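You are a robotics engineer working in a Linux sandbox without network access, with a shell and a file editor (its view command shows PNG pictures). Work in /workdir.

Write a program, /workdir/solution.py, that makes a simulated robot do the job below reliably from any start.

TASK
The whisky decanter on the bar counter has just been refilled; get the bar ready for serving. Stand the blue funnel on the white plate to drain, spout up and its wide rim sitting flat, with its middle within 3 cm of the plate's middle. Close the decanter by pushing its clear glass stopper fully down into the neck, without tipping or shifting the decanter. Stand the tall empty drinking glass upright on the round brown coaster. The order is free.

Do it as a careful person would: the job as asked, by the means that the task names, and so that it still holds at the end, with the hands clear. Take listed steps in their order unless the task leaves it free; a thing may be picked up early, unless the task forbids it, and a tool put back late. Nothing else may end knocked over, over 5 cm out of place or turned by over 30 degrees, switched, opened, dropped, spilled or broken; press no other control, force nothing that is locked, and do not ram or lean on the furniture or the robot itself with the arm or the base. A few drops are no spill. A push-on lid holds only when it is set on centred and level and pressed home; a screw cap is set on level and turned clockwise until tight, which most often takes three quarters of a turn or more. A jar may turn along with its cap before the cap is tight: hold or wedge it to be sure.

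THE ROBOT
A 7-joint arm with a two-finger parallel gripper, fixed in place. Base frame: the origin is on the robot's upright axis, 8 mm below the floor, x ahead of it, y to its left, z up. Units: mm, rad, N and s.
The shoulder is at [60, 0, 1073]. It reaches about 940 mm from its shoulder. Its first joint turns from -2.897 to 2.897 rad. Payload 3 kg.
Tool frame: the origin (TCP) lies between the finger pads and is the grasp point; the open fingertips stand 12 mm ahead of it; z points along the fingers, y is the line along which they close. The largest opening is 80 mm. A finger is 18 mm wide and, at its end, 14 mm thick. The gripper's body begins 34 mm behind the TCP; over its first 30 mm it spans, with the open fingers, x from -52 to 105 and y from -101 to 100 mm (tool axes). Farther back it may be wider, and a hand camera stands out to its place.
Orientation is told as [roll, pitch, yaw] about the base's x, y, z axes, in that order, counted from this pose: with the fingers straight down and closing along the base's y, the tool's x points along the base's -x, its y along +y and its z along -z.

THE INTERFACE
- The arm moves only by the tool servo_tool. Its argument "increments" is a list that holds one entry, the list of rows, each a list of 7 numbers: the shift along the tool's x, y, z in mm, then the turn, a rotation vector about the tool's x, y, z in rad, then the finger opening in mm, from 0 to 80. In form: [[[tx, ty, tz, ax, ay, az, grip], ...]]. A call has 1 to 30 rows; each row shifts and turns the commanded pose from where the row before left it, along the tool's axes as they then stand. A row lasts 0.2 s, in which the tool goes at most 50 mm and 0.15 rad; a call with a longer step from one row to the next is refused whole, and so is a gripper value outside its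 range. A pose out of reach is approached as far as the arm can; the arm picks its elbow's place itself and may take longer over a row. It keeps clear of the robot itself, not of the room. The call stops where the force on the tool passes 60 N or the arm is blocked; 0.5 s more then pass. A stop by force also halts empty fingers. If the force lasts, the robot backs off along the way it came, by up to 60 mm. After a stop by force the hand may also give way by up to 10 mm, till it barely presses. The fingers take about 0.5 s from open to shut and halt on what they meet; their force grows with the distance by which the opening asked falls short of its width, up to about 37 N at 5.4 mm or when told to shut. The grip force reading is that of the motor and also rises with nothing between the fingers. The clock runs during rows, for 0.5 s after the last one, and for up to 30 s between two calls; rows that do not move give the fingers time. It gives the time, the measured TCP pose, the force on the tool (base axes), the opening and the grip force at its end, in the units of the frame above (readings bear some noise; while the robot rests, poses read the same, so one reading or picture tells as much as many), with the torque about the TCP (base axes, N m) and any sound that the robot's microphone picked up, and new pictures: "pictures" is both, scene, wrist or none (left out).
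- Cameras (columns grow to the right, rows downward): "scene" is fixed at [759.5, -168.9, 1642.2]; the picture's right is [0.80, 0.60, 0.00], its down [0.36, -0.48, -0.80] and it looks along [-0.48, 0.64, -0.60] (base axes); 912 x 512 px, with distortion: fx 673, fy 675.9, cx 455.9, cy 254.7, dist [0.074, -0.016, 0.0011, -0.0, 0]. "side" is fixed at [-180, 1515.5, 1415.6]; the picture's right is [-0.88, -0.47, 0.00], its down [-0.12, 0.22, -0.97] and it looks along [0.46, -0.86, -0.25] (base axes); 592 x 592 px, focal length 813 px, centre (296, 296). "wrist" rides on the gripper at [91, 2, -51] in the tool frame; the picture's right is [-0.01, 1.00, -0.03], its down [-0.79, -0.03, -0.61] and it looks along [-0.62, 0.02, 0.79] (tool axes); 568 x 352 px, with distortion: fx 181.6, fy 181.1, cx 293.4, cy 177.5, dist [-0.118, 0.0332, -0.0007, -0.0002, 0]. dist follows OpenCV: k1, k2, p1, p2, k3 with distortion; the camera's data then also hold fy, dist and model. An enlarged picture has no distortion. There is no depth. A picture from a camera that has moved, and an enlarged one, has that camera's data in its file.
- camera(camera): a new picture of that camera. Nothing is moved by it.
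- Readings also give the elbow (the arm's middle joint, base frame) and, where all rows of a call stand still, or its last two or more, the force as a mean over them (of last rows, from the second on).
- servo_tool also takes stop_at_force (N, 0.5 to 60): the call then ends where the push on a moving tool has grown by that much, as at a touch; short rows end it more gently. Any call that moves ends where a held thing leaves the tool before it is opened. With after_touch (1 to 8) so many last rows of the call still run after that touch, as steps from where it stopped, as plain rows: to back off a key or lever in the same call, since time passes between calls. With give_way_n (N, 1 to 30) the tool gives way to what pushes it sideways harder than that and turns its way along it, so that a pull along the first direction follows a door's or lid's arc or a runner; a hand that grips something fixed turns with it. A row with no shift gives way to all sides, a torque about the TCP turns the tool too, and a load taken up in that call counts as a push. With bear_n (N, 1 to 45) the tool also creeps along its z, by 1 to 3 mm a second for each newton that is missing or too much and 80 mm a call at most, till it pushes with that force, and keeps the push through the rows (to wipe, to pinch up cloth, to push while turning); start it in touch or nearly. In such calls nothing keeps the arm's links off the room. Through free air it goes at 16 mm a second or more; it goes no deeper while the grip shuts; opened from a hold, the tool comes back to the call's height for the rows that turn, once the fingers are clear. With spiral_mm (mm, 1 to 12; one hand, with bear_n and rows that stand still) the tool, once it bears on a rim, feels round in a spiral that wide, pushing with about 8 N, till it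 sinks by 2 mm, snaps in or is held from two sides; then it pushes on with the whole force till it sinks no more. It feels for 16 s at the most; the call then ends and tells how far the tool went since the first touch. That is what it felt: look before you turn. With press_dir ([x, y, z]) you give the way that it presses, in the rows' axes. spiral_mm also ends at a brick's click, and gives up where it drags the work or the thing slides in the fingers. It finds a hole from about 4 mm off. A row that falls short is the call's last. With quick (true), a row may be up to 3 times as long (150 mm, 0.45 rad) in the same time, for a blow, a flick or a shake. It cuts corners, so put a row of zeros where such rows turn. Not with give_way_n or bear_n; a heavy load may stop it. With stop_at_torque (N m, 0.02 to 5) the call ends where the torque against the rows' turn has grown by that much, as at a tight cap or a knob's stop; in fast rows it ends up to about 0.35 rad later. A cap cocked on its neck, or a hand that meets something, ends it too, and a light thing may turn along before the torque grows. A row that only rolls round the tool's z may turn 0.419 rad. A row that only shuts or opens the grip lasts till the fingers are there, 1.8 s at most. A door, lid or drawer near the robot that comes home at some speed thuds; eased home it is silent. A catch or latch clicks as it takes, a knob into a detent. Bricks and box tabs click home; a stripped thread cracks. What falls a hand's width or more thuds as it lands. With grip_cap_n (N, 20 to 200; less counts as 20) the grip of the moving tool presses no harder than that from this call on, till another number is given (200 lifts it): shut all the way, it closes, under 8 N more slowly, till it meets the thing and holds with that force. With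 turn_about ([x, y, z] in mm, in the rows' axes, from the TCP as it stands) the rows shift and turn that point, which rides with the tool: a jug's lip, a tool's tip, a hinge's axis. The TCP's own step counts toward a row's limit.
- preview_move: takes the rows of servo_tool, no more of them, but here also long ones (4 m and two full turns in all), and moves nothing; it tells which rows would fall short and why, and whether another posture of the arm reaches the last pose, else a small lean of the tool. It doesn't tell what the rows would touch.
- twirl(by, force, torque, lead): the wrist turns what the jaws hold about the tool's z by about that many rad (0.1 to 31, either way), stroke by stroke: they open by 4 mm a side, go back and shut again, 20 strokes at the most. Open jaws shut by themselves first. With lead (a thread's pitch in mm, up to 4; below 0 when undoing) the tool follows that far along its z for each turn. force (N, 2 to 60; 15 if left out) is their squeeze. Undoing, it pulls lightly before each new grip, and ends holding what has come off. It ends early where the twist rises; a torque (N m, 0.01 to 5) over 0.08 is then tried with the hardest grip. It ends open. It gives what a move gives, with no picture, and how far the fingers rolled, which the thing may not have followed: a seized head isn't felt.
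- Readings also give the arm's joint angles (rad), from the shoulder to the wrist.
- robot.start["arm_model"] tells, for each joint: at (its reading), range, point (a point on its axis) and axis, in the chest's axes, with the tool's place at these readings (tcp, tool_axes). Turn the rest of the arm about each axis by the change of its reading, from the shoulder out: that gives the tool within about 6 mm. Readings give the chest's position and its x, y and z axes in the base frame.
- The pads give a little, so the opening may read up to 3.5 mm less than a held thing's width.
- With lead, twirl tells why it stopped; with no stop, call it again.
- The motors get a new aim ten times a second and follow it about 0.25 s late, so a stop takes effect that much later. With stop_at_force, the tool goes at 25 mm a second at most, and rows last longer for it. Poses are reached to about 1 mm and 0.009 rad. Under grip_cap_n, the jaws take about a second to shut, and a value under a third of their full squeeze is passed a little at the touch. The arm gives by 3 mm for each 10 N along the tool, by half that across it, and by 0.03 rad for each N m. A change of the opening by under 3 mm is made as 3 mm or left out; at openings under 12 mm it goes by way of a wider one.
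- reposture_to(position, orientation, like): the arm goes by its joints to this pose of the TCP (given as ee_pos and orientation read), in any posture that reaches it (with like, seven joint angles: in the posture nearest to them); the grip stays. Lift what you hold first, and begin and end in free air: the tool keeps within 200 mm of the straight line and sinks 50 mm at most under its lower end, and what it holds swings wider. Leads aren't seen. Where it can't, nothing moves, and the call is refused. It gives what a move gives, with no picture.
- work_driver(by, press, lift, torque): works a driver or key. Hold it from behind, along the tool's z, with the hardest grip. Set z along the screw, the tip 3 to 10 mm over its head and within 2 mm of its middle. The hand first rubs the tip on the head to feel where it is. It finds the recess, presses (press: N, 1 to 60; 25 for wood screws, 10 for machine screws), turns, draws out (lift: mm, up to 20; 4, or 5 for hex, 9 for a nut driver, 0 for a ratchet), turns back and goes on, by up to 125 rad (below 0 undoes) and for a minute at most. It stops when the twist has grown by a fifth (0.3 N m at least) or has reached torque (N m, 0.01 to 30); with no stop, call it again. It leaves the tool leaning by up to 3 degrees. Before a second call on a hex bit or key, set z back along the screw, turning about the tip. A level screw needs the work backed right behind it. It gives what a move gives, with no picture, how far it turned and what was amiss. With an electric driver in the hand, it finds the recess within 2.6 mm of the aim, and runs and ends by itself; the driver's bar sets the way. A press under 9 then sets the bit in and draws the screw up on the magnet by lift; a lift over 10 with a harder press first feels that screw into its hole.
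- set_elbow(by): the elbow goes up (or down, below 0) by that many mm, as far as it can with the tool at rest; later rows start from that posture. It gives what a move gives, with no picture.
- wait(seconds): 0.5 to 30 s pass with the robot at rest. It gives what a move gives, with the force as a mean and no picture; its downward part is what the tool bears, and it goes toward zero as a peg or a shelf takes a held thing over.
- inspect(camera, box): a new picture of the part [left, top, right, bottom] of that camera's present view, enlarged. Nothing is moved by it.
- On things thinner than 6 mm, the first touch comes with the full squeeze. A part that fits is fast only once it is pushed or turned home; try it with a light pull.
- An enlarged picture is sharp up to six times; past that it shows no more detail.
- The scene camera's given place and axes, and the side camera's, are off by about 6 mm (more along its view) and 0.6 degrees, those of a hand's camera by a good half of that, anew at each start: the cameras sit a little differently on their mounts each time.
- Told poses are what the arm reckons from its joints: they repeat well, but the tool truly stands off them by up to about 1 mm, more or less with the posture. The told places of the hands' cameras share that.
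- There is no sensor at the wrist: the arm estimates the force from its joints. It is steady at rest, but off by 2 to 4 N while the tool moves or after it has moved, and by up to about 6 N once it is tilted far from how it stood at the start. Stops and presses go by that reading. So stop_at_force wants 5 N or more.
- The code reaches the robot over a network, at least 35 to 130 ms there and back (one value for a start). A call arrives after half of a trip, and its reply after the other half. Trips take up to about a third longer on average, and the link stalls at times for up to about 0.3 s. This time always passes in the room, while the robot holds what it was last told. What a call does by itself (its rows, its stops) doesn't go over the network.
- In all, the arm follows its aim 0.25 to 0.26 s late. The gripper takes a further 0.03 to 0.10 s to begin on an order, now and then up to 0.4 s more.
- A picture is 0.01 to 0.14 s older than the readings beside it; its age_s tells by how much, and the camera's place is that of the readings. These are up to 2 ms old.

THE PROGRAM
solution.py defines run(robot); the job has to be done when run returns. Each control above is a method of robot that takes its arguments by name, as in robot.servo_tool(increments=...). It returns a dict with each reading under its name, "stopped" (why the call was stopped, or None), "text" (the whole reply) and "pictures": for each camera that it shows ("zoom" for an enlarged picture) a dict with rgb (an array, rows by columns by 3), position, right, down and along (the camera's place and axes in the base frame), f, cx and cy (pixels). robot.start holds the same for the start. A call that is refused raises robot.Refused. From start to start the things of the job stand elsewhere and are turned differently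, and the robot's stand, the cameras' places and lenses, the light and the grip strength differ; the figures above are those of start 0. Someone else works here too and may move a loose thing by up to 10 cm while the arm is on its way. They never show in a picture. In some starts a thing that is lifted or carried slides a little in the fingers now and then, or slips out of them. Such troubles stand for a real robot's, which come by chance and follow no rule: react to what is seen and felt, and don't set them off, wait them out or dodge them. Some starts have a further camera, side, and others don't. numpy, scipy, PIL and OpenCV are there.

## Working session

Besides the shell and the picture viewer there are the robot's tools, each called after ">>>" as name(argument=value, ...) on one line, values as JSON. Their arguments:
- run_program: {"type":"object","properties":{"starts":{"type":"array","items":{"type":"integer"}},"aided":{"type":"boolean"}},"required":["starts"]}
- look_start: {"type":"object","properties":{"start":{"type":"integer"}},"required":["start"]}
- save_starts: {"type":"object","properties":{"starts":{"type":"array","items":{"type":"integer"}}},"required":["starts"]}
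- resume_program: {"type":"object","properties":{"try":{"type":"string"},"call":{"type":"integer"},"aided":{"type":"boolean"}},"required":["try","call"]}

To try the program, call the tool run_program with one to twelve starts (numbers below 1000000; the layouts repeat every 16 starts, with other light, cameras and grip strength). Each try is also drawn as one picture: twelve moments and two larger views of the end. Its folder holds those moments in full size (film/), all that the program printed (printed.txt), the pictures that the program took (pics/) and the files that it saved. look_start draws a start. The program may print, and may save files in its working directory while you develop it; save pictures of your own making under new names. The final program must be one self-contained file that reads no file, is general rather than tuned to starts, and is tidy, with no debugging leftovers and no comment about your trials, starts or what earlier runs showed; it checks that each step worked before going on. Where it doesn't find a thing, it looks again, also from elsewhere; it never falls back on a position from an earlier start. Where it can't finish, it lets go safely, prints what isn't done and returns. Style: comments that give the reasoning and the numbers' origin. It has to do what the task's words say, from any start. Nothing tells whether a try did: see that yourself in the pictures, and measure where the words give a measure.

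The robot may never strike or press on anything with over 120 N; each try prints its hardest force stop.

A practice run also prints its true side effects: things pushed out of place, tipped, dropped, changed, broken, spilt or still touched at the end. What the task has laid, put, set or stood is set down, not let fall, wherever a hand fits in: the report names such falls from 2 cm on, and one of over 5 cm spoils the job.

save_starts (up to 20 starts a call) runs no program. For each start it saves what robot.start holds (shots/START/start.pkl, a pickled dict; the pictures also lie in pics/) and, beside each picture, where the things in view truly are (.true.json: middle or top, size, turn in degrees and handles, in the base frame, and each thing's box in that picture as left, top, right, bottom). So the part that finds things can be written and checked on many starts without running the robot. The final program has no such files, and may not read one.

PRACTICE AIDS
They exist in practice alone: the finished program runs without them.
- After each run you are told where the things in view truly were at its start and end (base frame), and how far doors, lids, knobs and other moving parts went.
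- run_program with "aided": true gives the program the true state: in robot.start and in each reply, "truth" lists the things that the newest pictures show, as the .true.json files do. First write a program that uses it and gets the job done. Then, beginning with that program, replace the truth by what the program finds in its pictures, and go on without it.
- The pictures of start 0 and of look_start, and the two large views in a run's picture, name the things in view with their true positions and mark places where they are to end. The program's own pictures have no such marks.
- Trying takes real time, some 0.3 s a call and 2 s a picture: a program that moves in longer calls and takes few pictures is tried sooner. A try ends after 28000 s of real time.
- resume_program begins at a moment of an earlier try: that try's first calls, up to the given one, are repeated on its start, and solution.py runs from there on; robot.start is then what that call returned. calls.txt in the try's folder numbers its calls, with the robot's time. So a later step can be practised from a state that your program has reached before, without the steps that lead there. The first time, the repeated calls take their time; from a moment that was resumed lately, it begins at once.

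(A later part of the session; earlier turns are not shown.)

```bash
cd /workdir && cat src/80_jobs.py
```

```text
# ---------------------------------------------------------------- the job

BUMP = 11       # N: safely more than the force reading wanders, which is 4 N either way


def seat_of(name, bar):
    """The middle of the place on which the thing's foot is to end."""
    base, height = SEATS[name]
    return bar.things[base].foot + height * bar.things[base].state[4] * UP


def in_sight(name, bar):
    return name in bar.things and SEATS[name][0] in bar.things


def on_seat(name, bar):
    """Within 17 mm the glass is wholly on the coaster.  The funnel's rim and tab
    stay off the slope of the plate only within 6 mm."""
    if not in_sight(name, bar):
        return False
    middle = bar.things[name].to_base([TAB / 2 if name == "funnel" else 0, 0, 0])
    return apart(middle, seat_of(name, bar)) < (6 if name == "funnel" else 17)


def holds_fast(arm):
    """A push fit snaps as it takes, and pops if it lets go again."""
    return arm.sounds.rfind("snap") > arm.sounds.rfind("pop")


def is_done(name, arm, bar):
    return on_seat(name, bar) and (name != "stopper" or holds_fast(arm))


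def check_room(gap, name):
    if gap < -15:       # the clutter's map errs on the large side by about so much
        raise Trouble(f"there is no room for the hand at the {name}")


def hover_over(name, arm, bar):
    """Brings the open hand over the thing and makes sure of its place.  Gives the grip for it."""
    thing = bar.things[name]
    for _ in range(4):
        space = bar.space(thing)
        grip = choose_grip(thing, seat_of(name, bar), space)
        _, gap, heading = grip.best_taking(space)
        debug("head", name, grip.tilt, grip.roll, gap, heading - bearing(thing.foot), type(grip).__name__, grip.swings[0])
        check_room(gap, name)
        arm.go(raised(grip.taking(heading), grip.hover), bar.space())
        if bar.look_again(thing) < 10:
            grip.origin, grip.spin = grip.taking(heading), thing.state[3] - heading
            return grip
    raise Trouble(f"the {name} does not stay put")


def grasp(name, arm, bar):
    """Comes down on the thing, takes hold and checks the width that the fingers feel."""
    thing, grip = bar.things[name], hover_over(name, arm, bar)
    arm.move(raised(grip.origin, grip.hover - 12))
    arm.move(grip.origin, 5, stop_at_force=BUMP)
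    arm.set_jaws(grip.width + 7)        # shutting from close by doesn't knock it
    arm.set_jaws(0)
    debug("gap", arm.gap, arm.force)
    if abs(arm.gap - grip.width) > 7:
        raise Trouble(f"the fingers shut to {arm.gap:.0f} mm, not on the {name}")
    arm.grip, grip.gap = grip, arm.gap
    thing.state[5:] = 0         # however it leant, it is upright by the time it arrives


def bring_over(name, above, arm, bar):
    """Lifts the held thing, and carries it to so far above its seat."""
    grip, base = arm.grip, bar.things[SEATS[name][0]]

    def goal(heading):
        # The plate's flat well is only just wide enough for the funnel's rim and tab together.
        aside = (name == "funnel") * TAB / 2 * level(grip.spin + heading)
        return grip.stance(seat_of(name, bar) + above * UP - aside, heading)

    arm.move(raised(grip.origin, grip.hover - 17), 6)
    if grip.slid:
        arm.move(raised(arm.stance, grip.slid), 6)
    for _ in range(4):
        space = bar.space(grip.thing)
        _, gap, heading = grip.best_placing(seat_of(name, bar), space)
        debug("head", name, grip.tilt, grip.roll, gap, heading - bearing(base.foot))
        check_room(gap, base.name)
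        path = space.route(arm.stance, goal(heading), arm.riders, carrying=True)
        # The glass would hide the coaster, so it halts short for the look.
        way_left = np.linalg.norm(pose_of(path)[0] - pose_of(path[-1])[0], axis=1)
        halt = np.argmax(way_left <= (85 if name == "glass" else 0.1))
        arm.glide(path[:halt + 1], 14)
        if bar.look_again(base) < 10:
            return arm.glide([*path[halt:], goal(heading)], 14)
    raise Trouble(f"the {base.name} does not stay put")


def let_go(arm, grip):
    """Opens the fingers, first only just, and lifts them clear."""
    arm.set_jaws(min(arm.gap + 8, 80))
    arm.set_jaws(80)
    arm.move(raised(arm.stance, grip.hover))


def lay_down_afresh(arm, bar):
    """Moves a toppled thing to where the next attempt has room to right it."""
    grip, space = arm.grip, bar.space(arm.grip.thing)
    heading = grip.best_placing(grip.goal, space)[2]
    arm.move(raised(grip.origin, 30), 6)
    arm.go(grip.stance(grip.goal + 25 * UP, heading), space)
    if not arm.feel_down(40):
        raise Trouble(f"the {grip.thing.name} met nothing to lie on")
    let_go(arm, grip)
    grip.thing.state[5:] = np.pi / 2 * np.cross(UP, level(heading))[:2]     # about so it lies now


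def stand_on_seat(name, arm, bar):
    """Carries the glass or the funnel over, and lets go only when it feels it stand."""
    # The funnel clears the plate's 14 mm rim even if it slides to its spout's tip.
    above = 40 if name == "funnel" else 30
    grasp(name, arm, bar)
    if isinstance(arm.grip, Shifting):
        return lay_down_afresh(arm, bar)
    bring_over(name, above, arm, bar)
    if not arm.feel_down(above + 15):
        raise Trouble(f"the {name} met nothing to stand on")
    debug("touch", bar.things[name].foot - seat_of(name, bar), arm.gap)
    let_go(arm, arm.grip)


def insert_stopper(arm, bar):
    """Lowers the held stopper into the neck; the depth of the touch tells whether it is in."""
    stopper = arm.grip.thing
    bring_over("stopper", PLUG_LENGTH + SLIDE + 12, arm, bar)
    seat, heading = seat_of("stopper", bar), arm.stance[BEARING] + arm.stance[SWING]
    bar.measure_slide()
    # A centred plug first touches 2 mm short of home; one that is over 3 mm off catches
    # in the mouth 9 mm short.  The camera errs most along its view, so that is searched first.
    entered = seat[2] + 5.5
    for offset in (np.zeros(3), *ring(3.5, 0, 4, heading)[[0, 2, 1, 3]]):
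        arm.move(arm.grip.stance(seat + offset + (PLUG_LENGTH + 6) * UP, heading), 5, stop_at_force=BUMP)
        if not arm.feel_down(PLUG_LENGTH + 14):
            raise Trouble("the stopper met no neck")
        if stopper.foot[2] > entered:
            bar.measure_slide()
        debug("touch", stopper.foot - seat, arm.gap)
        if stopper.foot[2] <= entered:
            return
        arm.move(raised(arm.stance, 15), 5)
    raise Trouble("the stopper did not enter the neck")


def push_home(arm, bar):
    """Presses on the stopper's head in stages until it snaps in, so no harder than it needs."""
    push = hover_over("stopper", arm, bar)
    arm.set_jaws(0)
    arm.move(raised(push.origin, 12), 5, stop_at_force=BUMP)
    if not arm.feel_down(22):
        raise Trouble("the fingertips met no stopper")
    debug("tips", arm.tcp - pose_of(push.origin)[0])
    way = -UP @ arm.axes        # plumb, however the hand leans, or the decanter would tip
    for force in (15, 25, 35, 45):
        arm.stand(8, bear_n=force, press_dir=way.tolist())
        debug("press", force, arm.tcp, arm.force, arm.gap, arm.sounds)
        if holds_fast(arm):
            break
    else:
        # A fit takes up to 42 N and the force reading may be 6 N off; 2.5 mm add 8 N.
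        arm.creep(-2.5)
        debug("press", "more", arm.tcp, arm.force, arm.gap, arm.sounds)
    # The arm has given by up to 16 mm.  Taken back slowly, that doesn't spring the fit open.
    arm.creep(20)
    arm.move(raised(push.origin, push.hover))
    arm.set_jaws(80)


def close_decanter(name, arm, bar):
    """Takes the stopper through whichever steps it still needs."""
    if not on_seat(name, bar):
        grasp(name, arm, bar)
        if isinstance(arm.grip, Turnover):
            return lay_down_afresh(arm, bar)
        insert_stopper(arm, bar)
        let_go(arm, arm.grip)
    if not holds_fast(arm):
        push_home(arm, bar)


JOBS = {"glass": stand_on_seat, "funnel": stand_on_seat, "stopper": close_decanter}
ATTEMPTS = 6        # for each job


def rise(by, arm, bar):
    """Lifts the hand by so much, or as far as the cabinet leaves room."""
    way = raised(arm.stance, np.linspace(0, by, 13)[:, None])
    gaps = Space(bar.counter, 0 * bar.clutter, []).risk(way, arm.riders)[1]
    arm.move(way[gaps >= min(gaps[0], 12)][-1], 6)


def free_hand(arm, bar):
    """After trouble.  A load is set down where it came from, or failing that where it is."""
    grip = arm.grip
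    if grip and not grip.failing:
        with suppress(Trouble):
            rise(25, arm, bar)
            arm.go(raised(grip.origin, 30), bar.space(grip.thing))
    with suppress(Trouble):
        if arm.grip:
            arm.feel_down(max(grip.thing.state[2], 0) + 15)
            return let_go(arm, grip)
    with suppress(Trouble):
        if arm.gap > 3:         # fingers that are shut on nothing rise first, as they are
            arm.set_jaws(80)
        rise(50, arm, bar)
    arm.set_jaws(80)


def serve(arm, bar):
    """Surveys and works by turns, until a survey shows nothing more to try.
    Gives the jobs that are left."""
    tries, left = dict.fromkeys(JOBS, 0), list(JOBS)
    for _ in range(ATTEMPTS * len(JOBS) + 1):
        try:
            bar.survey()
            left = [name for name in JOBS if not is_done(name, arm, bar)]
            # A job that has failed twice gives way to the others.  So does a toppled thing: it needs room.
            todo = [name for name in left if tries[name] < ATTEMPTS and in_sight(name, bar)]
            todo.sort(key=lambda name: (tries[name] // 2, bar.things[name].toppled))
            if not todo:
                break
            for name in todo:
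                tries[name] += 1
                JOBS[name](name, arm, bar)
        except MISHAPS as trouble:
            print(f"Looking again, because {trouble}.")
            free_hand(arm, bar)
    with suppress(Trouble):
        bar.stand_back()
    return left


def run(robot):
    """Does the job, and tells what the last survey showed to be left."""
    arm, left = Arm(robot), list(JOBS)
    try:
        left = serve(arm, Bar(arm, Eyes(robot, arm)))
    except MISHAPS as trouble:
        print(f"Giving up, because {trouble}.")
    for name in left:
        print(f"Not done: the {name} is not in its place at the {SEATS[name][0]}.")
    if not left:
        print("The bar is ready.")
```

```bash
cd /workdir && cat src/00_head.py src/55_grips.py src/70_bar.py
```

```text
"""Get the bar ready: glass on the coaster, funnel on the plate, stopper in the decanter.

The hand camera surveys the counter.  Each thing is found by matching its
shape, a solid of revolution, in several pictures at once; the same outlines
correct the cameras' mounting errors.  All else on the counter becomes a
height map that, with the wall cabinet, the moves are planned around.  Every
thing is looked at again just before it is touched, is set down by feel, and is
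checked in a further survey; what has slipped or been moved is taken up anew.

Units: mm, rad, N.  Places are in the base frame unless they are called
(u, v, w): along the counter's front edge, toward the wall, and above the top.
"""
from contextlib import suppress
from itertools import product

import cv2
import numpy as np
from scipy import ndimage
from scipy.spatial.transform import Rotation

UP = np.array([0.0, 0.0, 1.0])


class Trouble(Exception):
    """A step did not work out; the text tells what was seen or felt."""


# Pictures that show too little leave a fit without data; that counts as trouble too.
MISHAPS = (Trouble, ValueError, cv2.error)


def unit(v):
    return v / np.maximum(np.linalg.norm(v, axis=-1, keepdims=True), 1e-9)


def apart(a, b):
    """The horizontal distance between points."""
    return np.linalg.norm((a - b)[..., :2], axis=-1)


def level(angle):
    """Horizontal unit vectors at these angles from the x axis."""
    return np.stack([np.cos(angle), np.sin(angle), np.zeros_like(angle)], -1)


def ramp(x, low, high):
    """0 at low, 1 at high, straight between and level beyond."""
    return np.clip((x - low) / (high - low), 0, 1)


def turn(vector):
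    """The matrix of a rotation vector."""
    return Rotation.from_rotvec(vector).as_matrix()


# ---------------------------------------------------------------- ways to hold the things

SLIDE = 12.0        # room that is left for a load that slides down in the fingers
FINGERTIPS = 12.0   # they stand so far ahead of the TCP,
PADS = 3.0          # and the middle of the 18 mm pads so far


class Grip:
    """How a thing is to sit in a hand with this tilt and roll.  The pads close
    level and above its centre of mass, so that it hangs upright by itself."""

    swings = np.linspace(-1.6, 1.6, 41)     # the headings that are tried, less the bearing

    def __init__(self, thing, tilt, roll):
        self.thing, self.tilt, self.roll = thing, tilt, roll
        self.goal = None        # where it is to take the thing's foot
        # Set when it is taken: the stance, the thing's turn in the hand, the fingers' gap.
        self.origin = self.spin = self.gap = None
        self.slid = 0.0
        pads, self.width, balls = self.shape()
        # So far above the grasp the fingertips clear the thing's top by 20 mm.
        self.hover = (thing.radius if thing.toppled else thing.height - pads[2]) + 32
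        axes = hand_axes(0, tilt, roll)
        self.foot = (0, 0, PADS) - pads @ axes
        self.balls = np.array([(*(self.foot + ball[:3] @ axes), ball[3]) for ball in np.array(balls)])

    def shape(self):
        """Where the pads' middle goes, the width there, and balls that cover the
        thing.  Places count from its foot, with x along the hand's heading."""
        thing = self.thing
        if thing.name == "glass":
            # As deep as leaves 4 mm between the near rim and the palm, which is
            # 37 mm behind the pads' middle.  That middle stays 4 mm short of the axis.
            depth = (33 - (thing.radius - 3) * np.sin(self.tilt)) / np.cos(self.tilt)
            return (np.array([-4, 0, thing.height - min(depth, 20)]), 2 * thing.radius,
                    [(*p, 4) for p in ring(26, 4, 8)] + [(0, 0, h, 34) for h in (36, 75, 115)])
        if thing.name == "funnel":
            # By the middle of its spout.  The tab may stand out on any side.
            return ((thing.height - 29) * UP, 14.0,
                    [(*p, 5) for p in (*ring(73, 5, 14), *ring(40, 5, 4))] + [(0, 0, 36, 34)])
        # Low on its ball's girdle, so that the pads stay on that if it slides.
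        return ((thing.height - 30) * UP, 2 * BALL_RADIUS,
                [(0, 0, BALL_HEIGHT, 25), (0, 0, 24, 19), (0, 0, 10, 11), (0, 0, 10 - SLIDE, 10)])

    @property
    def failing(self):
        """The thing is leaving the pads, and hangs too low for anything to be under it."""
        return self.slid > 22 and self.thing.state[2] < 30

    def slide(self, by):
        """Notes that the thing has slid down in the fingers."""
        shift = -by * UP @ hand_axes(0, self.tilt, self.roll)
        self.slid += by
        self.foot += shift
        self.balls[:, :3] += shift

    def stance(self, foot, heading):
        """The stance that has the thing's foot there."""
        return stance_at(foot - hand_axes(heading, self.tilt, self.roll) @ self.foot,
                         heading, self.tilt, self.roll)

    def taking(self, heading):
        """The stance at the thing itself.  The hand leans along with it, so that
        both come upright together."""
        tcp, axes = pose_of(self.stance(self.thing.foot, heading))
        pivot, tipped = self.thing.pivot, turn(self.thing.lean)
        return stance_of(pivot + (tcp - pivot) @ tipped.T, tipped @ axes, heading, self.roll)

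    def headings(self):
        """Those with which the thing can be taken."""
        return bearing(self.thing.foot) + self.swings

    def best_taking(self, space):
        """Cost, least gap and heading of the roomiest way to come down on the thing."""
        return self._roomiest(self.taking(self.headings()), space)

    def best_placing(self, foot, space):
        """Likewise, for setting it down with its foot there."""
        return self._roomiest(self.stance(foot, bearing(foot) + self.swings), space)

    def _roomiest(self, stances, space):
        cost, gap = space.risk(np.linspace(stances, raised(stances, self.hover), 3), finger_balls(80))
        cost = cost.max(0) + 0.04 * stances[:, SWING] ** 2
        best = cost.argmin()
        return cost[best], gap[:, best].min(), stances[best, BEARING] + stances[best, SWING]


class Push(Grip):
    """Sets the shut fingertips on the stopper's head.  Unlike a hold, they can't
    pull at it as they leave, and a pull of 1 N may undo its fit."""

    def shape(self):
        fingers = hand_axes(0, self.tilt, 0)[:, 2]
        return (self.thing.height * UP - (FINGERTIPS - PADS) * fingers, *super().shape()[1:])


class Righting(Grip):
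    """Closes across a thing that lies flat: on the stopper's ball, or by the glass's rim."""

    def shape(self):
        pads, width, balls = super().shape()
        return pads if self.thing.name == "glass" else self.thing.pivot - self.thing.foot, width, balls

    def headings(self):
        x, y, _ = self.thing.lean
        return np.arctan2(-x, y) + 2 * np.pi * np.arange(-2, 2)


class Turnover(Righting):
    """Takes a toppled stopper only to lay it down afresh, with its plug away from
    the robot.  The fingers may close askew by as much as keeps them off its collar.
    If the plug points upward, 0.7 rad tip it into the next lower of its resting poses."""

    def __init__(self, thing, first_tilt, roll, askew):
        self.first_tilt, self.swings = first_tilt, np.array([askew])
        super().__init__(thing, first_tilt - 0.7 * thing.upended, roll)

    def shape(self):
        pads, width, balls = super().shape()
        plug = [(*(pads + 36 * hand_axes(-self.swings[0], lean, 0)[:, 2]), 17) for lean in (1.6, 2.4)]
        # 4 mm short of the ball's middle, to leave room between plug and palm.
        return pads - 4 * hand_axes(0, self.tilt, 0)[:, 2], width, balls[:1] + plug

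    def headings(self):
        if self.thing.axes[2, 2] < -0.95:       # on its head it is the same from all sides
            return bearing(self.thing.foot) + Grip.swings
        return super().headings() + np.pi + self.swings[0]

    def taking(self, heading):
        tcp = self.thing.pivot - (PADS + 4) * hand_axes(heading, self.first_tilt, 0)[..., 2]
        return stance_at(tcp, heading, self.first_tilt, self.roll)

    def fits(self):
        """Whether the plug stays 54 degrees or more off the palm's middle, and the hand off the top."""
        fingers = hand_axes(self.headings()[0], self.first_tilt, 0)[:, 2]
        return fingers @ self.thing.axes[:, 2] < 0.59 and all(
            clears_top(tilt, self.roll) for tilt in (self.first_tilt, self.tilt))


class Shifting(Righting):
    """Takes a toppled glass 15 mm from its base, only to lay it where it can be righted."""

    def __init__(self, thing, tilt, swing):
        self.swings = np.array([swing])
        super().__init__(thing, tilt, -np.pi)

    def shape(self):
        return (np.array([15 - GLASS_MIDDLE, 0, GLASS_MIDDLE]) * self.thing.state[4], 58.0,
                [(x, 0, GLASS_MIDDLE, 33) for x in (-52, -17, 17, 52)])

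    def taking(self, heading):
        return self.stance(self.thing.foot, heading)


def clears_top(tilt, roll):
    """At a lying thing the camera clears the top up to a tilt of 0.45, the back of the hand up to 1."""
    return -1.01 < tilt * np.cos(roll) < 0.45


def berth_for(glass, space):
    """A foot, well off the top's edges, and a swing that leave room for a hand at both its ends."""
    cells = mesh(np.arange(150, 600, 20), np.arange(150, 380, 20), -GLASS_DROP)
    feet, swings = space.counter.to_base(cells).reshape(-1, 1, 3), np.linspace(-1.2, 1.2, 13)
    headings, laying = bearing(feet) + swings, Shifting(glass, 0.3, 0)
    at_rim = stance_at(feet + GLASS_MIDDLE * UP + 55 * level(headings), headings, 1.2 - GLASS_LEAN, -np.pi)
    cost = (space.risk(laying.stance(feet, headings), finger_balls(80) + list(laying.balls))[0]
            + space.risk(np.array([at_rim, raised(at_rim, laying.hover)]), finger_balls(80))[0].sum(0))
    spot, swing = np.unravel_index(cost.argmin(), cost.shape)
    return feet[spot, 0], swings[swing]


# For each thing: the hand's rolls, its tilts, the tilt that suits best and the
# cost of leaving that.  The glass stands under the cabinet, so the hand must
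# lean; the stopper is pressed straight down, so it should not.
HOLDS = {"glass": ((-np.pi,), np.arange(0.5, 1.26, 0.05), 0.8, 0.5),
         "funnel": ((-np.pi, 0), np.arange(0, 1.01, 0.1), 0.5, 0.3),
         "stopper": ((0,), np.arange(-0.2, 0.56, 0.05), 0.0, 4.0)}


def choose_grip(thing, seat, space):
    """The grip that leaves most room both where the thing is and where it goes."""
    offers = []         # grip, where it takes the thing's foot, and its cost apart from room
    if thing.toppled and thing.name == "glass":
        berth, swing = berth_for(thing, space)
        offers = [(Shifting(thing, tilt, swing), berth, 2.5) for tilt in np.arange(0.1, 0.91, 0.1)]
        for tilt, roll in product(np.arange(0.6, 1.26, 0.05), (-np.pi, 0)):
            if clears_top(tilt - GLASS_LEAN, roll):
                offers.append((Righting(thing, tilt, roll), seat, 0))
    elif thing.toppled:
        clearing = space.clearing() - TOPPLED_DROP * UP
        for tilt, roll, askew in product(np.arange(-0.6, 1.01, 0.1), (0, -np.pi), np.linspace(-0.7, 0.7, 5)):
            grip = Turnover(thing, tilt, roll, askew)
            if grip.fits():
                offers.append((grip, clearing, 1.5 + 0.5 * askew**2))
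        if not thing.upended:
            offers += [(Righting(thing, tilt, 0), seat, 0) for tilt in np.arange(0.55, 0.91, 0.05)]
    else:
        rolls, tilts, liked, weight = HOLDS[thing.name]
        kind = Push if thing.name == "stopper" and apart(thing.foot, seat) < BALL_RADIUS else Grip
        offers = [(kind(thing, tilt, roll), seat, weight * (tilt - liked) ** 2 + 0.1 * rolls.index(roll))
                  for roll, tilt in product(rolls, tilts)]
    costs = [grip.best_taking(space)[0] + grip.best_placing(foot, space)[0] + cost for grip, foot, cost in offers]
    grip, grip.goal, _ = offers[np.argmin(costs)]
    return grip


# ---------------------------------------------------------------- knowing the bar

TALLEST = 300.0     # a wine bottle: until it is seen, the top counts as full of them
FOUND = 0.27        # search scores lie above 0.4 on a thing and below 0.2 off it


class Bar:
    """What has been seen of the counter, and the looking that it takes."""

    def __init__(self, arm, eyes):
        self.arm, self.eyes = arm, eyes
        self.counter = self._find_counter()
        self.things = {}
        self.calibrated = False     # whether counter and cameras have been measured
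        self.clutter = TALLEST * (mesh(MAP_US, MAP_VS)[..., :2].min(-1) > 0)

    def space(self, *without):
        return Space(self.counter, self.clutter, [t for t in self.things.values() if t not in without])

    def _find_counter(self):
        """With the hand drawn in, pans its camera toward where the first pictures
        suggest the counter, and further each way if its outline isn't plain."""
        views = [view for camera, view in self.eyes.first.items() if camera != "side"]
        guess = find_counter(views)[0]
        square = guess.state[3] + np.pi / 2
        middle = np.clip(bearing(guess.to_base([BAY_WIDTH / 2, 200, 0])), square - 0.3, square + 0.3)
        start = bearing(self.arm.tcp)
        middle = np.clip(middle, start - 1.2, start + 1.2)
        side = np.copysign(0.4, start - middle)
        for count, toward in enumerate((start, middle + side, middle - side, start - 2 * side, start + 2 * side)):
            # Beyond a bearing of 1.4 the forearm would near the post.
            stance = np.array([300, min(toward, 1.4), SHOULDER[2] + 190, 0, 0, 0, 0])
            with suppress(Trouble):         # a picture from short of there serves too
                if not self.arm.repose(stance):
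                    self.arm.move(stance, 16)
            if count:
                views.append(self.eyes.look("wrist"))
            if count > 1:
                counter, score = find_counter(views)
                if score > 0.7:
                    return counter
        raise Trouble("the counter was not found")

    def _lookout(self, u, roll, space):
        """A stance for looking at the top from about u along its front edge.
        Under the hand the camera looks across the top, over it nearly down."""
        along, back, tilt = (x.ravel() for x in np.meshgrid(
            np.arange(-150, 151, 30), np.arange(0, 121, 30), np.arange(0.15, 0.9, 0.1)))
        tcp = self.counter.to_base(np.stack([u + along, (90 if roll else -30) - back, 0 * back + TALLEST + 45], -1))
        sight = self.counter.to_base([350, 290, 0]) - tcp
        stances = stance_at(tcp, bearing(tcp) if roll else np.arctan2(sight[:, 1], sight[:, 0]), tilt, roll)
        stances[:, RADIAL] = stances[:, RADIAL].clip(300)
        stances[:, SWING] = stances[:, SWING].clip(-1.6, 1.6)
        cost = (space.risk(stances, self.arm.riders)[0] + (along**2 + back**2) / 200**2
                + 2 * (tilt - (0.85 if roll else 0.15)) ** 2)
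        return stances[cost.argmin()]

    def stand_back(self):
        """Leaves the hand high before the front edge, well away from the tall decanter."""
        space, decanter = self.space(), self.things.get("decanter")
        on_left = decanter and self.counter.to_local(decanter.foot)[0] < BAY_WIDTH / 2
        self.arm.go(self._lookout(600 if on_left else 200, 0, space), space)

    def survey(self):
        """Finds all that stands in the bay; while a thing is missing, from other places."""
        bay = self.counter.to_base([(u, v, w) for u in (-20, 780) for v, w in ((-20, 0), (WALL, 0), (450, 200))])
        for aside in (0, 70, -70):
            views = self._tour(aside, bay)
            self.things = self._interpret(views)
            if "glass" not in self.things:
                self.things["glass"] = search_toppled_glass(views, self.counter, self.things.values())
            for thing in (self.things["glass"], self.things["stopper"]):
                if thing.score < FOUND or thing.state[2] < 0:
                    # A clear thing that shows faintly or has toppled takes enlarged
                    # pictures; by chance they bear out a quarter of an outline at most.
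                    around = np.vstack([ring(thing.height / 2 + 32, h, 8) for h in (-25, 45)])
                    close = self._tour(aside, thing.pivot + around)
                    if fit_closely(thing, [view for view in close if view.camera == "wrist"]) < 0.35:
                        del self.things[thing.name]
            self.clutter = clutter_heights(views, self.counter, self.things.values())
            if len(self.things) == len(PROFILES):
                self.calibrated = True
                return
        print("Not found:", ", ".join(name for name in PROFILES if name not in self.things))

    def _tour(self, aside, points):
        """Pictures that hold these points: seven by the hand camera, one by each of the others."""
        counter, space = self.counter, self.space()
        rounds = [(0, (20, 240, 460, 700)), (-np.pi, (150, 450, 700))]
        views = []
        for roll, us in rounds[::1 if self.arm.stance[ROLL] > -np.pi / 2 else -1]:
            for u in us[::1 if counter.to_local(self.arm.tcp)[0] < 350 else -1]:
                self.arm.go(self._lookout(u + aside, roll, space), space)
                views.append(self.eyes.look("wrist", points))
                if u == 20:         # from here the arm hides least
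                    views += [self.eyes.look(camera, points) for camera in self.eyes.fixed]
        return views

    def _interpret(self, views):
        """The things that these views show, by name.  The first time, they also calibrate the cameras."""
        counter, things = self.counter, {}
        wrist = [view for view in views if view.camera == "wrist"]

        def fit(reaches):
            unknowns = [(thing.state, thing.doubt) for thing in things.values()]
            if not self.calibrated:
                unknowns += [(counter.state, (10, 10, 10, 0.03)), (wrist[0].error, CAMERA_DOUBT["wrist"])]
            adjust([counter, *things.values()], wrist, unknowns, reaches)

        def find(names, pictures):
            for view in pictures:
                prepare(view, counter, counter.to_base([350, 250, 50]))
            for name in names:
                # A thing stands on the top, or else already in its place, or has toppled.
                finds = [search(name, pictures, counter, others=things.values())]
                if name in SEATS and SEATS[name][0] in things:
                    base = things[SEATS[name][0]]
                    finds.append(search(name, pictures, counter, base.foot, 0.4 * base.radius, SEATS[name][1]))
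                    finds[-1].score *= 1.3      # so small a patch holds few chance matches
                if name == "stopper":
                    finds.append(search(name, pictures, counter, lift=-TOPPLED_DROP, others=things.values()))
                thing = max(finds, key=lambda found: found.score)
                debug(name, counter.to_local(thing.foot).round(), *[float(t.score) for t in finds])
                if thing.score > FOUND or name == "stopper":
                    things[name] = thing

        # The edges and the coloured things set the cameras right; only then do
        # the thin lines of the clear things agree between the pictures.
        if not self.calibrated:
            adjust([counter], wrist, [(counter.state, (20, 20, 15, 0.05))], (30, 15, 6))
        find(("coaster", "plate", "funnel"), wrist)
        fit((10, 5, 3, 2))
        for view in views:
            if view.camera != "wrist" and not self.calibrated:
                adjust([counter, *things.values()], [view], [(view.error, CAMERA_DOUBT[view.camera])],
                       (35, 20, 10, 5, 3))
        find(("glass", "decanter", "stopper"), views)
        fit((5, 3, 2, 2))
        for thing in things.values():
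            if may_lean(thing, things.values()):
                adjust([thing], wrist, [(thing.state, (20, 20, 10, 0, 0.03, 0.2, 0.2))], (20, 14, 10, 5, 3, 2))
                debug("lean", thing.name, thing.state[2], *thing.state[4:])
        if "funnel" in things:
            things["funnel"].state[3] = tab_direction(things["funnel"], wrist)
        debug_things(counter, things)
        return things

    def _close_look(self, thing, shifts):
        """Which of these shifts the hand camera shows the thing to have; None if none."""
        low = -10 if thing.toppled else 180 if thing.name == "decanter" else max(thing.height - 80, -10)
        corners = thing.to_base(np.vstack([ring(thing.radius + 12, h, 8) for h in (low, thing.height + 10)]))
        view = self.eyes.look("wrist", np.vstack([corners + shifts[0], corners + shifts[-1]]), thing)
        shift, score = best_shift(thing, view, shifts)
        debug("close", thing.name, float(score), shift)
        return shift if score > 0.33 else None      # about midway between chance and a faint outline

    def look_again(self, thing):
        """Checks from close by that the thing is still where it was, else finds it
        anew round about.  Gives how far its place had to be corrected."""
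        before = thing.foot
        nearby = mesh(*[np.arange(-10, 10.1, 0.5)] * 2).reshape(-1, 3)
        shift = self._close_look(thing, nearby)
        if shift is not None and np.linalg.norm(shift) < 4:
            thing.state[:3] += shift / 2        # either measure is good to about 1 mm
            return np.linalg.norm(thing.foot - before)
        around = before + np.vstack([ring(170, 0, 8), ring(170, thing.height, 8)])
        views = [prepare(self.eyes.look(camera, around), self.counter, before)
                 for camera in ("wrist", *self.eyes.fixed)]
        found = search(thing.name, views, self.counter, before, lift=thing.state[2])
        debug("wide", thing.name, float(found.score), found.foot - before)
        # If all cameras agree with the survey, that outweighs one faint outline.
        if found.score <= FOUND or apart(found.foot, before) > 3.5:
            found.state[3:] = thing.state[3:]
            shift = self._close_look(found, nearby) if found.score > FOUND else None
            if shift is None:
                raise Trouble(f"the {thing.name} is no longer where it was")
            thing.state[:3] = found.state[:3] + shift
        return np.linalg.norm(thing.foot - before)

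    def measure_slide(self):
        """Looks how far down the load has slid in the fingers, and allows for it."""
        grip = self.arm.grip
        shifts = mesh(np.arange(-2, 2.1, 0.5), np.arange(-25, 4, 0.5))[..., :2].reshape(-1, 2)
        shift = self._close_look(grip.thing, shifts @ [self.arm.axes[:, 1], UP])
        if shift is not None and shift[2] < -3:
            grip.slide(-shift[2])
            grip.thing.state[2] += shift[2]
```

```bash
cd /workdir && cat src/60_robot.py src/20_view.py
```

```text
# ---------------------------------------------------------------- driving the robot

def ask(robot, control, **arguments):
    """Calls one of the robot's controls; a refusal counts as trouble."""
    try:
        return getattr(robot, control)(**arguments)
    except robot.Refused as refusal:
        raise Trouble(f"{control} was refused: {refusal}") from refusal


class Arm:
    """Moves the arm, and keeps track of its readings and of what it holds."""

    def __init__(self, robot):
        self.robot, self.reading = robot, robot.start
        self.opening = 80.0         # as last asked for
        self.swing = 0.0            # likewise; a pose alone doesn't tell it from roll
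        self.grip = None
        self.sounds = ""

    @property
    def tcp(self):
        return np.array(self.reading["ee_pos"], float)

    @property
    def axes(self):
        return axes_of(self.reading["orientation"])

    @property
    def joints(self):
        return np.array(self.reading["joint angles"], float)

    @property
    def gap(self):
        return self.reading["finger_gap"]

    @property
    def force(self):
        return np.array(self.reading["force"], float)

    @property
    def stance(self):
        return stance_of(self.tcp, self.axes, bearing(self.tcp) + self.swing, self.joints[6] + self.swing)

    @property
    def riders(self):
        return finger_balls(self.gap) + (list(self.grip.balls) if self.grip else [])

    def steer(self, stances, **options):
        """One call with a row for each stance.  Gives why it stopped, if it did."""
        tcp, axes, rows = self.tcp, self.axes, []
        for next_tcp, next_axes in zip(*pose_of(np.array(stances))):
            rows.append([*(next_tcp - tcp) @ axes, *Rotation.from_matrix(axes.T @ next_axes).as_rotvec()])
            tcp, axes = next_tcp, next_axes
        self.swing = stances[-1][SWING]
        return self._servo(rows, **options)

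    def stand(self, rows, **options):
        return self._servo([[0] * 6] * rows, **options)

    def creep(self, up):
        """Raises the arm's aim by so much, at 0.7 mm (about 2 N of push) a row."""
        rows = int(abs(up) / 0.7) + 1
        return self._servo([[*(up / rows * UP @ self.axes), 0, 0, 0]] * rows)

    def _servo(self, rows, **options):
        return self._note(ask(self.robot, "servo_tool", **options,
                              increments=[[[*map(float, row), self.opening] for row in rows]]))

    def _note(self, reading):
        """Takes in the reading that a move gave.  Gives why the move stopped, if it did."""
        self.reading = reading
        self.sounds += str(reading.get("heard") or "")
        self._check_hold()
        return reading["stopped"]

    def _check_hold(self):
        """Moves the load along with the hand, and notices if it slides or is gone."""
        grip = self.grip
        if not grip:
            return
        load = grip.thing
        # The funnel's spout thins by 1 mm in 12; up to 0.7 mm is the pads settling.
        sliding = load.name == "funnel" and 0.7 < grip.gap - self.gap < 4
        if sliding:
            grip.slide(12 * (grip.gap - self.gap))
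            grip.gap = self.gap
        load.state[:3] += self.tcp + self.axes @ grip.foot - load.foot
        if self.gap < 0.6 * grip.width or "left the tool" in str(self.reading["stopped"]):
            self.grip, load.state[2] = None, 0
            raise Trouble(f"the {load.name} slipped out of the fingers")
        if sliding and grip.failing:
            raise Trouble("the funnel has slid to the tip of its spout")

    def repose(self, stance):
        """Goes there by the joints, into the planned posture.  False if refused."""
        tcp, axes = pose_of(stance)
        try:
            reading = self.robot.reposture_to(
                position=tcp.tolist(), like=np.nan_to_num(posture(stance)).tolist(),
                orientation=Rotation.from_matrix(axes @ FINGERS_DOWN).as_euler("xyz").tolist())
        except self.robot.Refused:
            return False
        self.swing = stance[SWING]
        if self._note(reading):
            raise Trouble(f"the arm was stopped: {reading['stopped']}")
        return True

    def glide(self, path, step, **options):
        """Follows the path in rows of at most step mm, easing in and out.  If a load
        slides on the way, the rest of the path is raised by as much."""
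        slid = self.grip.slid if self.grip else 0
        run = np.r_[0, np.linalg.norm(np.diff(path, axis=0) * STANCE_MM, axis=1).cumsum()]
        for start, end in zip(*(np.linspace(0, run[-1], int(run[-1] / (12 * step)) + 2)[k:] for k in (0, 1))):
            count = int(1.6 * (end - start) / step) + 2
            at = start + (end - start) * np.sin(np.linspace(0, np.pi / 2, count + 1)[1:]) ** 2
            stances = np.transpose([np.interp(at, run, column) for column in np.transpose(path)])
            if self.grip:
                stances = raised(stances, self.grip.slid - slid)
            stopped = self.steer(stances, **options)
            if stopped or np.linalg.norm(self.tcp - pose_of(stances[-1])[0]) > 8:
                raise Trouble(f"the arm fell short: {stopped}")
            # Rows let the elbow drift off the posture whose clearance was checked.
            if abs(self.joints - posture(stances[-1])).max() > 0.25:
                self.repose(stances[-1])

    def go(self, goal, space):
        """Takes a planned way to the goal: gently with a load, else by the joints."""
        path = space.route(self.stance, goal, self.riders, carrying=bool(self.grip))
        if self.grip:
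            return self.glide(path, 14)
        postures, gaps = posture(path), space.risk(path, self.riders)[1]
        here = 0
        while here < len(path) - 1:
            # The longest stride that, made by the joints, keeps as clear as the path.
            for there in range(len(path) - 1, here, -5):
                stride = np.linspace(self.joints, postures[there], 40)
                if space.gaps(stride, self.riders).min() > min(gaps[here:there + 1].min() - 3, 35):
                    break
            if not self.repose(path[there]):
                self.glide(path[here:there + 1], 16)
            here = there

    def move(self, goal, step=12, **options):
        """A short, straight move."""
        self.glide([self.stance, goal], step, **options)

    def feel_down(self, distance):
        """Sinks until it touches; False if it doesn't within the distance.  The stop
        comes 0.25 s late, so rows of 1.5 mm add about 6 N to the 6 N asked.  The force
        reading can wander by as much, so a touch counts only if a second go ends there too."""
        floor, touched_at = self.tcp[2] - distance, np.inf
        for _ in range(12):
            depths = np.arange(1.5, min(self.tcp[2] - floor + 9, 46), 1.5)
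            if self.steer(raised(self.stance, -depths[:, None]), stop_at_force=6):
                if self.tcp[2] > touched_at - 1.5:
                    return True
                touched_at = self.tcp[2]
            if self.tcp[2] < floor:
                break
        return False

    def set_jaws(self, opening):
        """Three still rows cover the half second that the fingers take."""
        self.opening, self.grip = float(opening), None
        self.stand(3)


class Eyes:
    """Takes pictures, enlarged onto what matters."""

    def __init__(self, robot, arm):
        self.robot, self.arm = robot, arm
        pictures = robot.start["pictures"]
        self.errors = {camera: np.zeros(6) for camera in pictures}
        self.first = {camera: View(camera, picture, robot.start, self.errors[camera])
                      for camera, picture in pictures.items()}
        self.first_pose = arm.tcp, arm.axes
        self.fixed = [camera for camera in pictures if camera != "wrist"]

    def look(self, camera, points=None, subject=None):
        """A picture that just holds these points, or else the whole view.  The
        load in the hand counts as being in the way, unless it is the subject."""
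        box = None if points is None else self._box(camera, np.asarray(points))
        if box is None:
            picture = ask(self.robot, "camera", camera=camera)["pictures"][camera]
        else:
            picture = ask(self.robot, "inspect", camera=camera, box=box)["pictures"]["zoom"]
        view = View(camera, picture, self.arm.reading, self.errors[camera])
        if self.arm.grip and self.arm.grip.thing is not subject:
            load = self.arm.grip.thing
            parts = load.parts()
            if load.name == "glass":        # its wall can be seen through, not its base or rim
                parts = [np.vstack([ring(31, 0), ring(31, 16)]),
                         *(ring(RIM_RADIUS, 145, 48)[:, None] + ring(4, 0, 6))]
            for corners in parts:
                view.blank(view.open, load.to_base(corners))
        return view

    def _box(self, camera, points):
        """The part of the camera's present view that holds the points; None if next to none does."""
        view = self.first[camera]
        if camera == "wrist":
            # It rides with the tool, so its first picture still tells what lies where.
            tcp, axes = self.first_pose
            points = tcp + (points - self.arm.tcp) @ self.arm.axes @ axes.T
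        pixels = np.clip(view.project(points), 0, view.size)
        low, high = pixels.min(0), pixels.max(0)
        if (high - low).min() < 12:
            return None
        return [*map(float, low), *map(float, high)]


# ---------------------------------------------------------------- pictures

class View:
    """A picture with its camera.  `error` is shared by all views of a camera:
    how far it truly sits from its told place (shift and turn, in its own axes)."""

    def __init__(self, camera, picture, reading, error):
        self.camera, self.error = camera, error
        self.told_place = np.array(picture["position"], float)
        self.told_axes = Rotation.from_matrix(
            [picture["right"], picture["down"], picture["along"]]).as_matrix()
        self.focal = np.array([picture["f"], picture.get("fy", picture["f"])])
        # The told centre counts from the picture's corner, not its first pixel.
        self.centre = np.array([picture["cx"], picture["cy"]]) - 0.5
        self.dist = np.array(picture.get("dist", np.zeros(5)), float)
        self.rgb = np.asarray(picture["rgb"])
        self.size = np.array(self.rgb.shape[1::-1])
        # Logarithms make contrasts independent of exposure and colour cast.
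        self.log = np.log(cv2.GaussianBlur(self.rgb.astype(np.float32), (0, 0), 0.6) + 12)
        self.grey = self.log.mean(2)
        self.open = self._unhidden(reading)

    def pose(self):
        return (self.told_place + self.error[:3] @ self.told_axes,
                turn(self.error[3:]) @ self.told_axes)

    @property
    def place(self):
        return self.told_place + self.error[:3] @ self.told_axes

    def project(self, points):
        """Pixels for points, by OpenCV's lens model."""
        place, axes = self.pose()
        p = (points - place) @ axes.T
        depth = np.maximum(p[..., 2], 1.0)
        x, y = p[..., 0] / depth, p[..., 1] / depth
        k1, k2, p1, p2, k3 = self.dist
        r = np.minimum(x * x + y * y, 6.0)      # the polynomial is void far outside
        gain = 1 + r * (k1 + r * (k2 + r * k3)) + 2 * np.clip(p1 * y + p2 * x, -0.1, 0.1)
        return np.stack([x * gain + p2 * r, y * gain + p1 * r], -1) * self.focal + self.centre

    def rays(self, pixels):
        """The directions in which these pixels look."""
        matrix = np.array([[self.focal[0], 0, self.centre[0]],
                           [0, self.focal[1], self.centre[1]], [0, 0, 1]])
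        flat = cv2.undistortPointsIter(pixels.reshape(-1, 1, 2).astype(float), matrix, self.dist,
                                       None, None, (cv2.TERM_CRITERIA_COUNT, 20, 0))[:, 0]
        return (np.c_[flat, np.ones(len(flat))] @ self.pose()[1]).reshape(pixels.shape[:-1] + (3,))

    def scale(self, point):
        """Pixels for each mm at that point."""
        place, axes = self.pose()
        return self.focal[0] / max((point - place) @ axes[2], 1.0)

    def sees(self, pixels):
        return sample(self.open, pixels) > 0.99

    def blank(self, mask, points):
        """Clears the mask wherever the convex body with these corners shows."""
        cv2.fillConvexPoly(mask, cv2.convexHull(self.project(points).clip(-9999, 9999).astype(np.int32)), 0)

    def _unhidden(self, reading):
        """1 where the robot itself is not in the picture."""
        mask = np.ones(self.grey.shape, np.float32)
        tcp, axes = np.array(reading["ee_pos"]), axes_of(reading["orientation"])
        half = reading["finger_gap"] / 2
        for side in (-1, 1):
            finger = [(x, side * (half + y), z) for x in (-12, 12)
                      for y, z in ((-2, 15), (17, 15), (-2, -40), (32, -40))]
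            self.blank(mask, tcp + np.array(finger) @ axes.T)
        if self.camera == "wrist":
            edge = self.project(tcp + np.linspace((20, -130, -31), (20, 130, -31), 12) @ axes.T)
            cv2.fillPoly(mask, [np.vstack([edge, edge[::-1] * (1, 0) + (0, 9999)]).astype(np.int32)], 0)
        else:
            for middle, radius in zip(*arm_balls(reading["joint angles"])):
                if self.scale(middle) * radius < self.focal[0]:
                    cv2.circle(mask, self.project(middle).astype(int),
                               int(1.2 * radius * self.scale(middle)), 0, -1)
        return mask


def sample(image, pixels):
    """The image's values at pixels of any array shape; 0 outside it."""
    flat = np.clip(pixels, -9, 9999).astype(np.float32).reshape(-1, 2)
    grid = np.vstack([flat, np.zeros((-len(flat) % 512 or 512, 2), np.float32)])
    values = cv2.remap(image, grid.reshape(-1, 512, 2), None, cv2.INTER_LINEAR)
    return values.reshape((-1,) + image.shape[2:])[:len(flat)].reshape(
        pixels.shape[:-1] + image.shape[2:])
```

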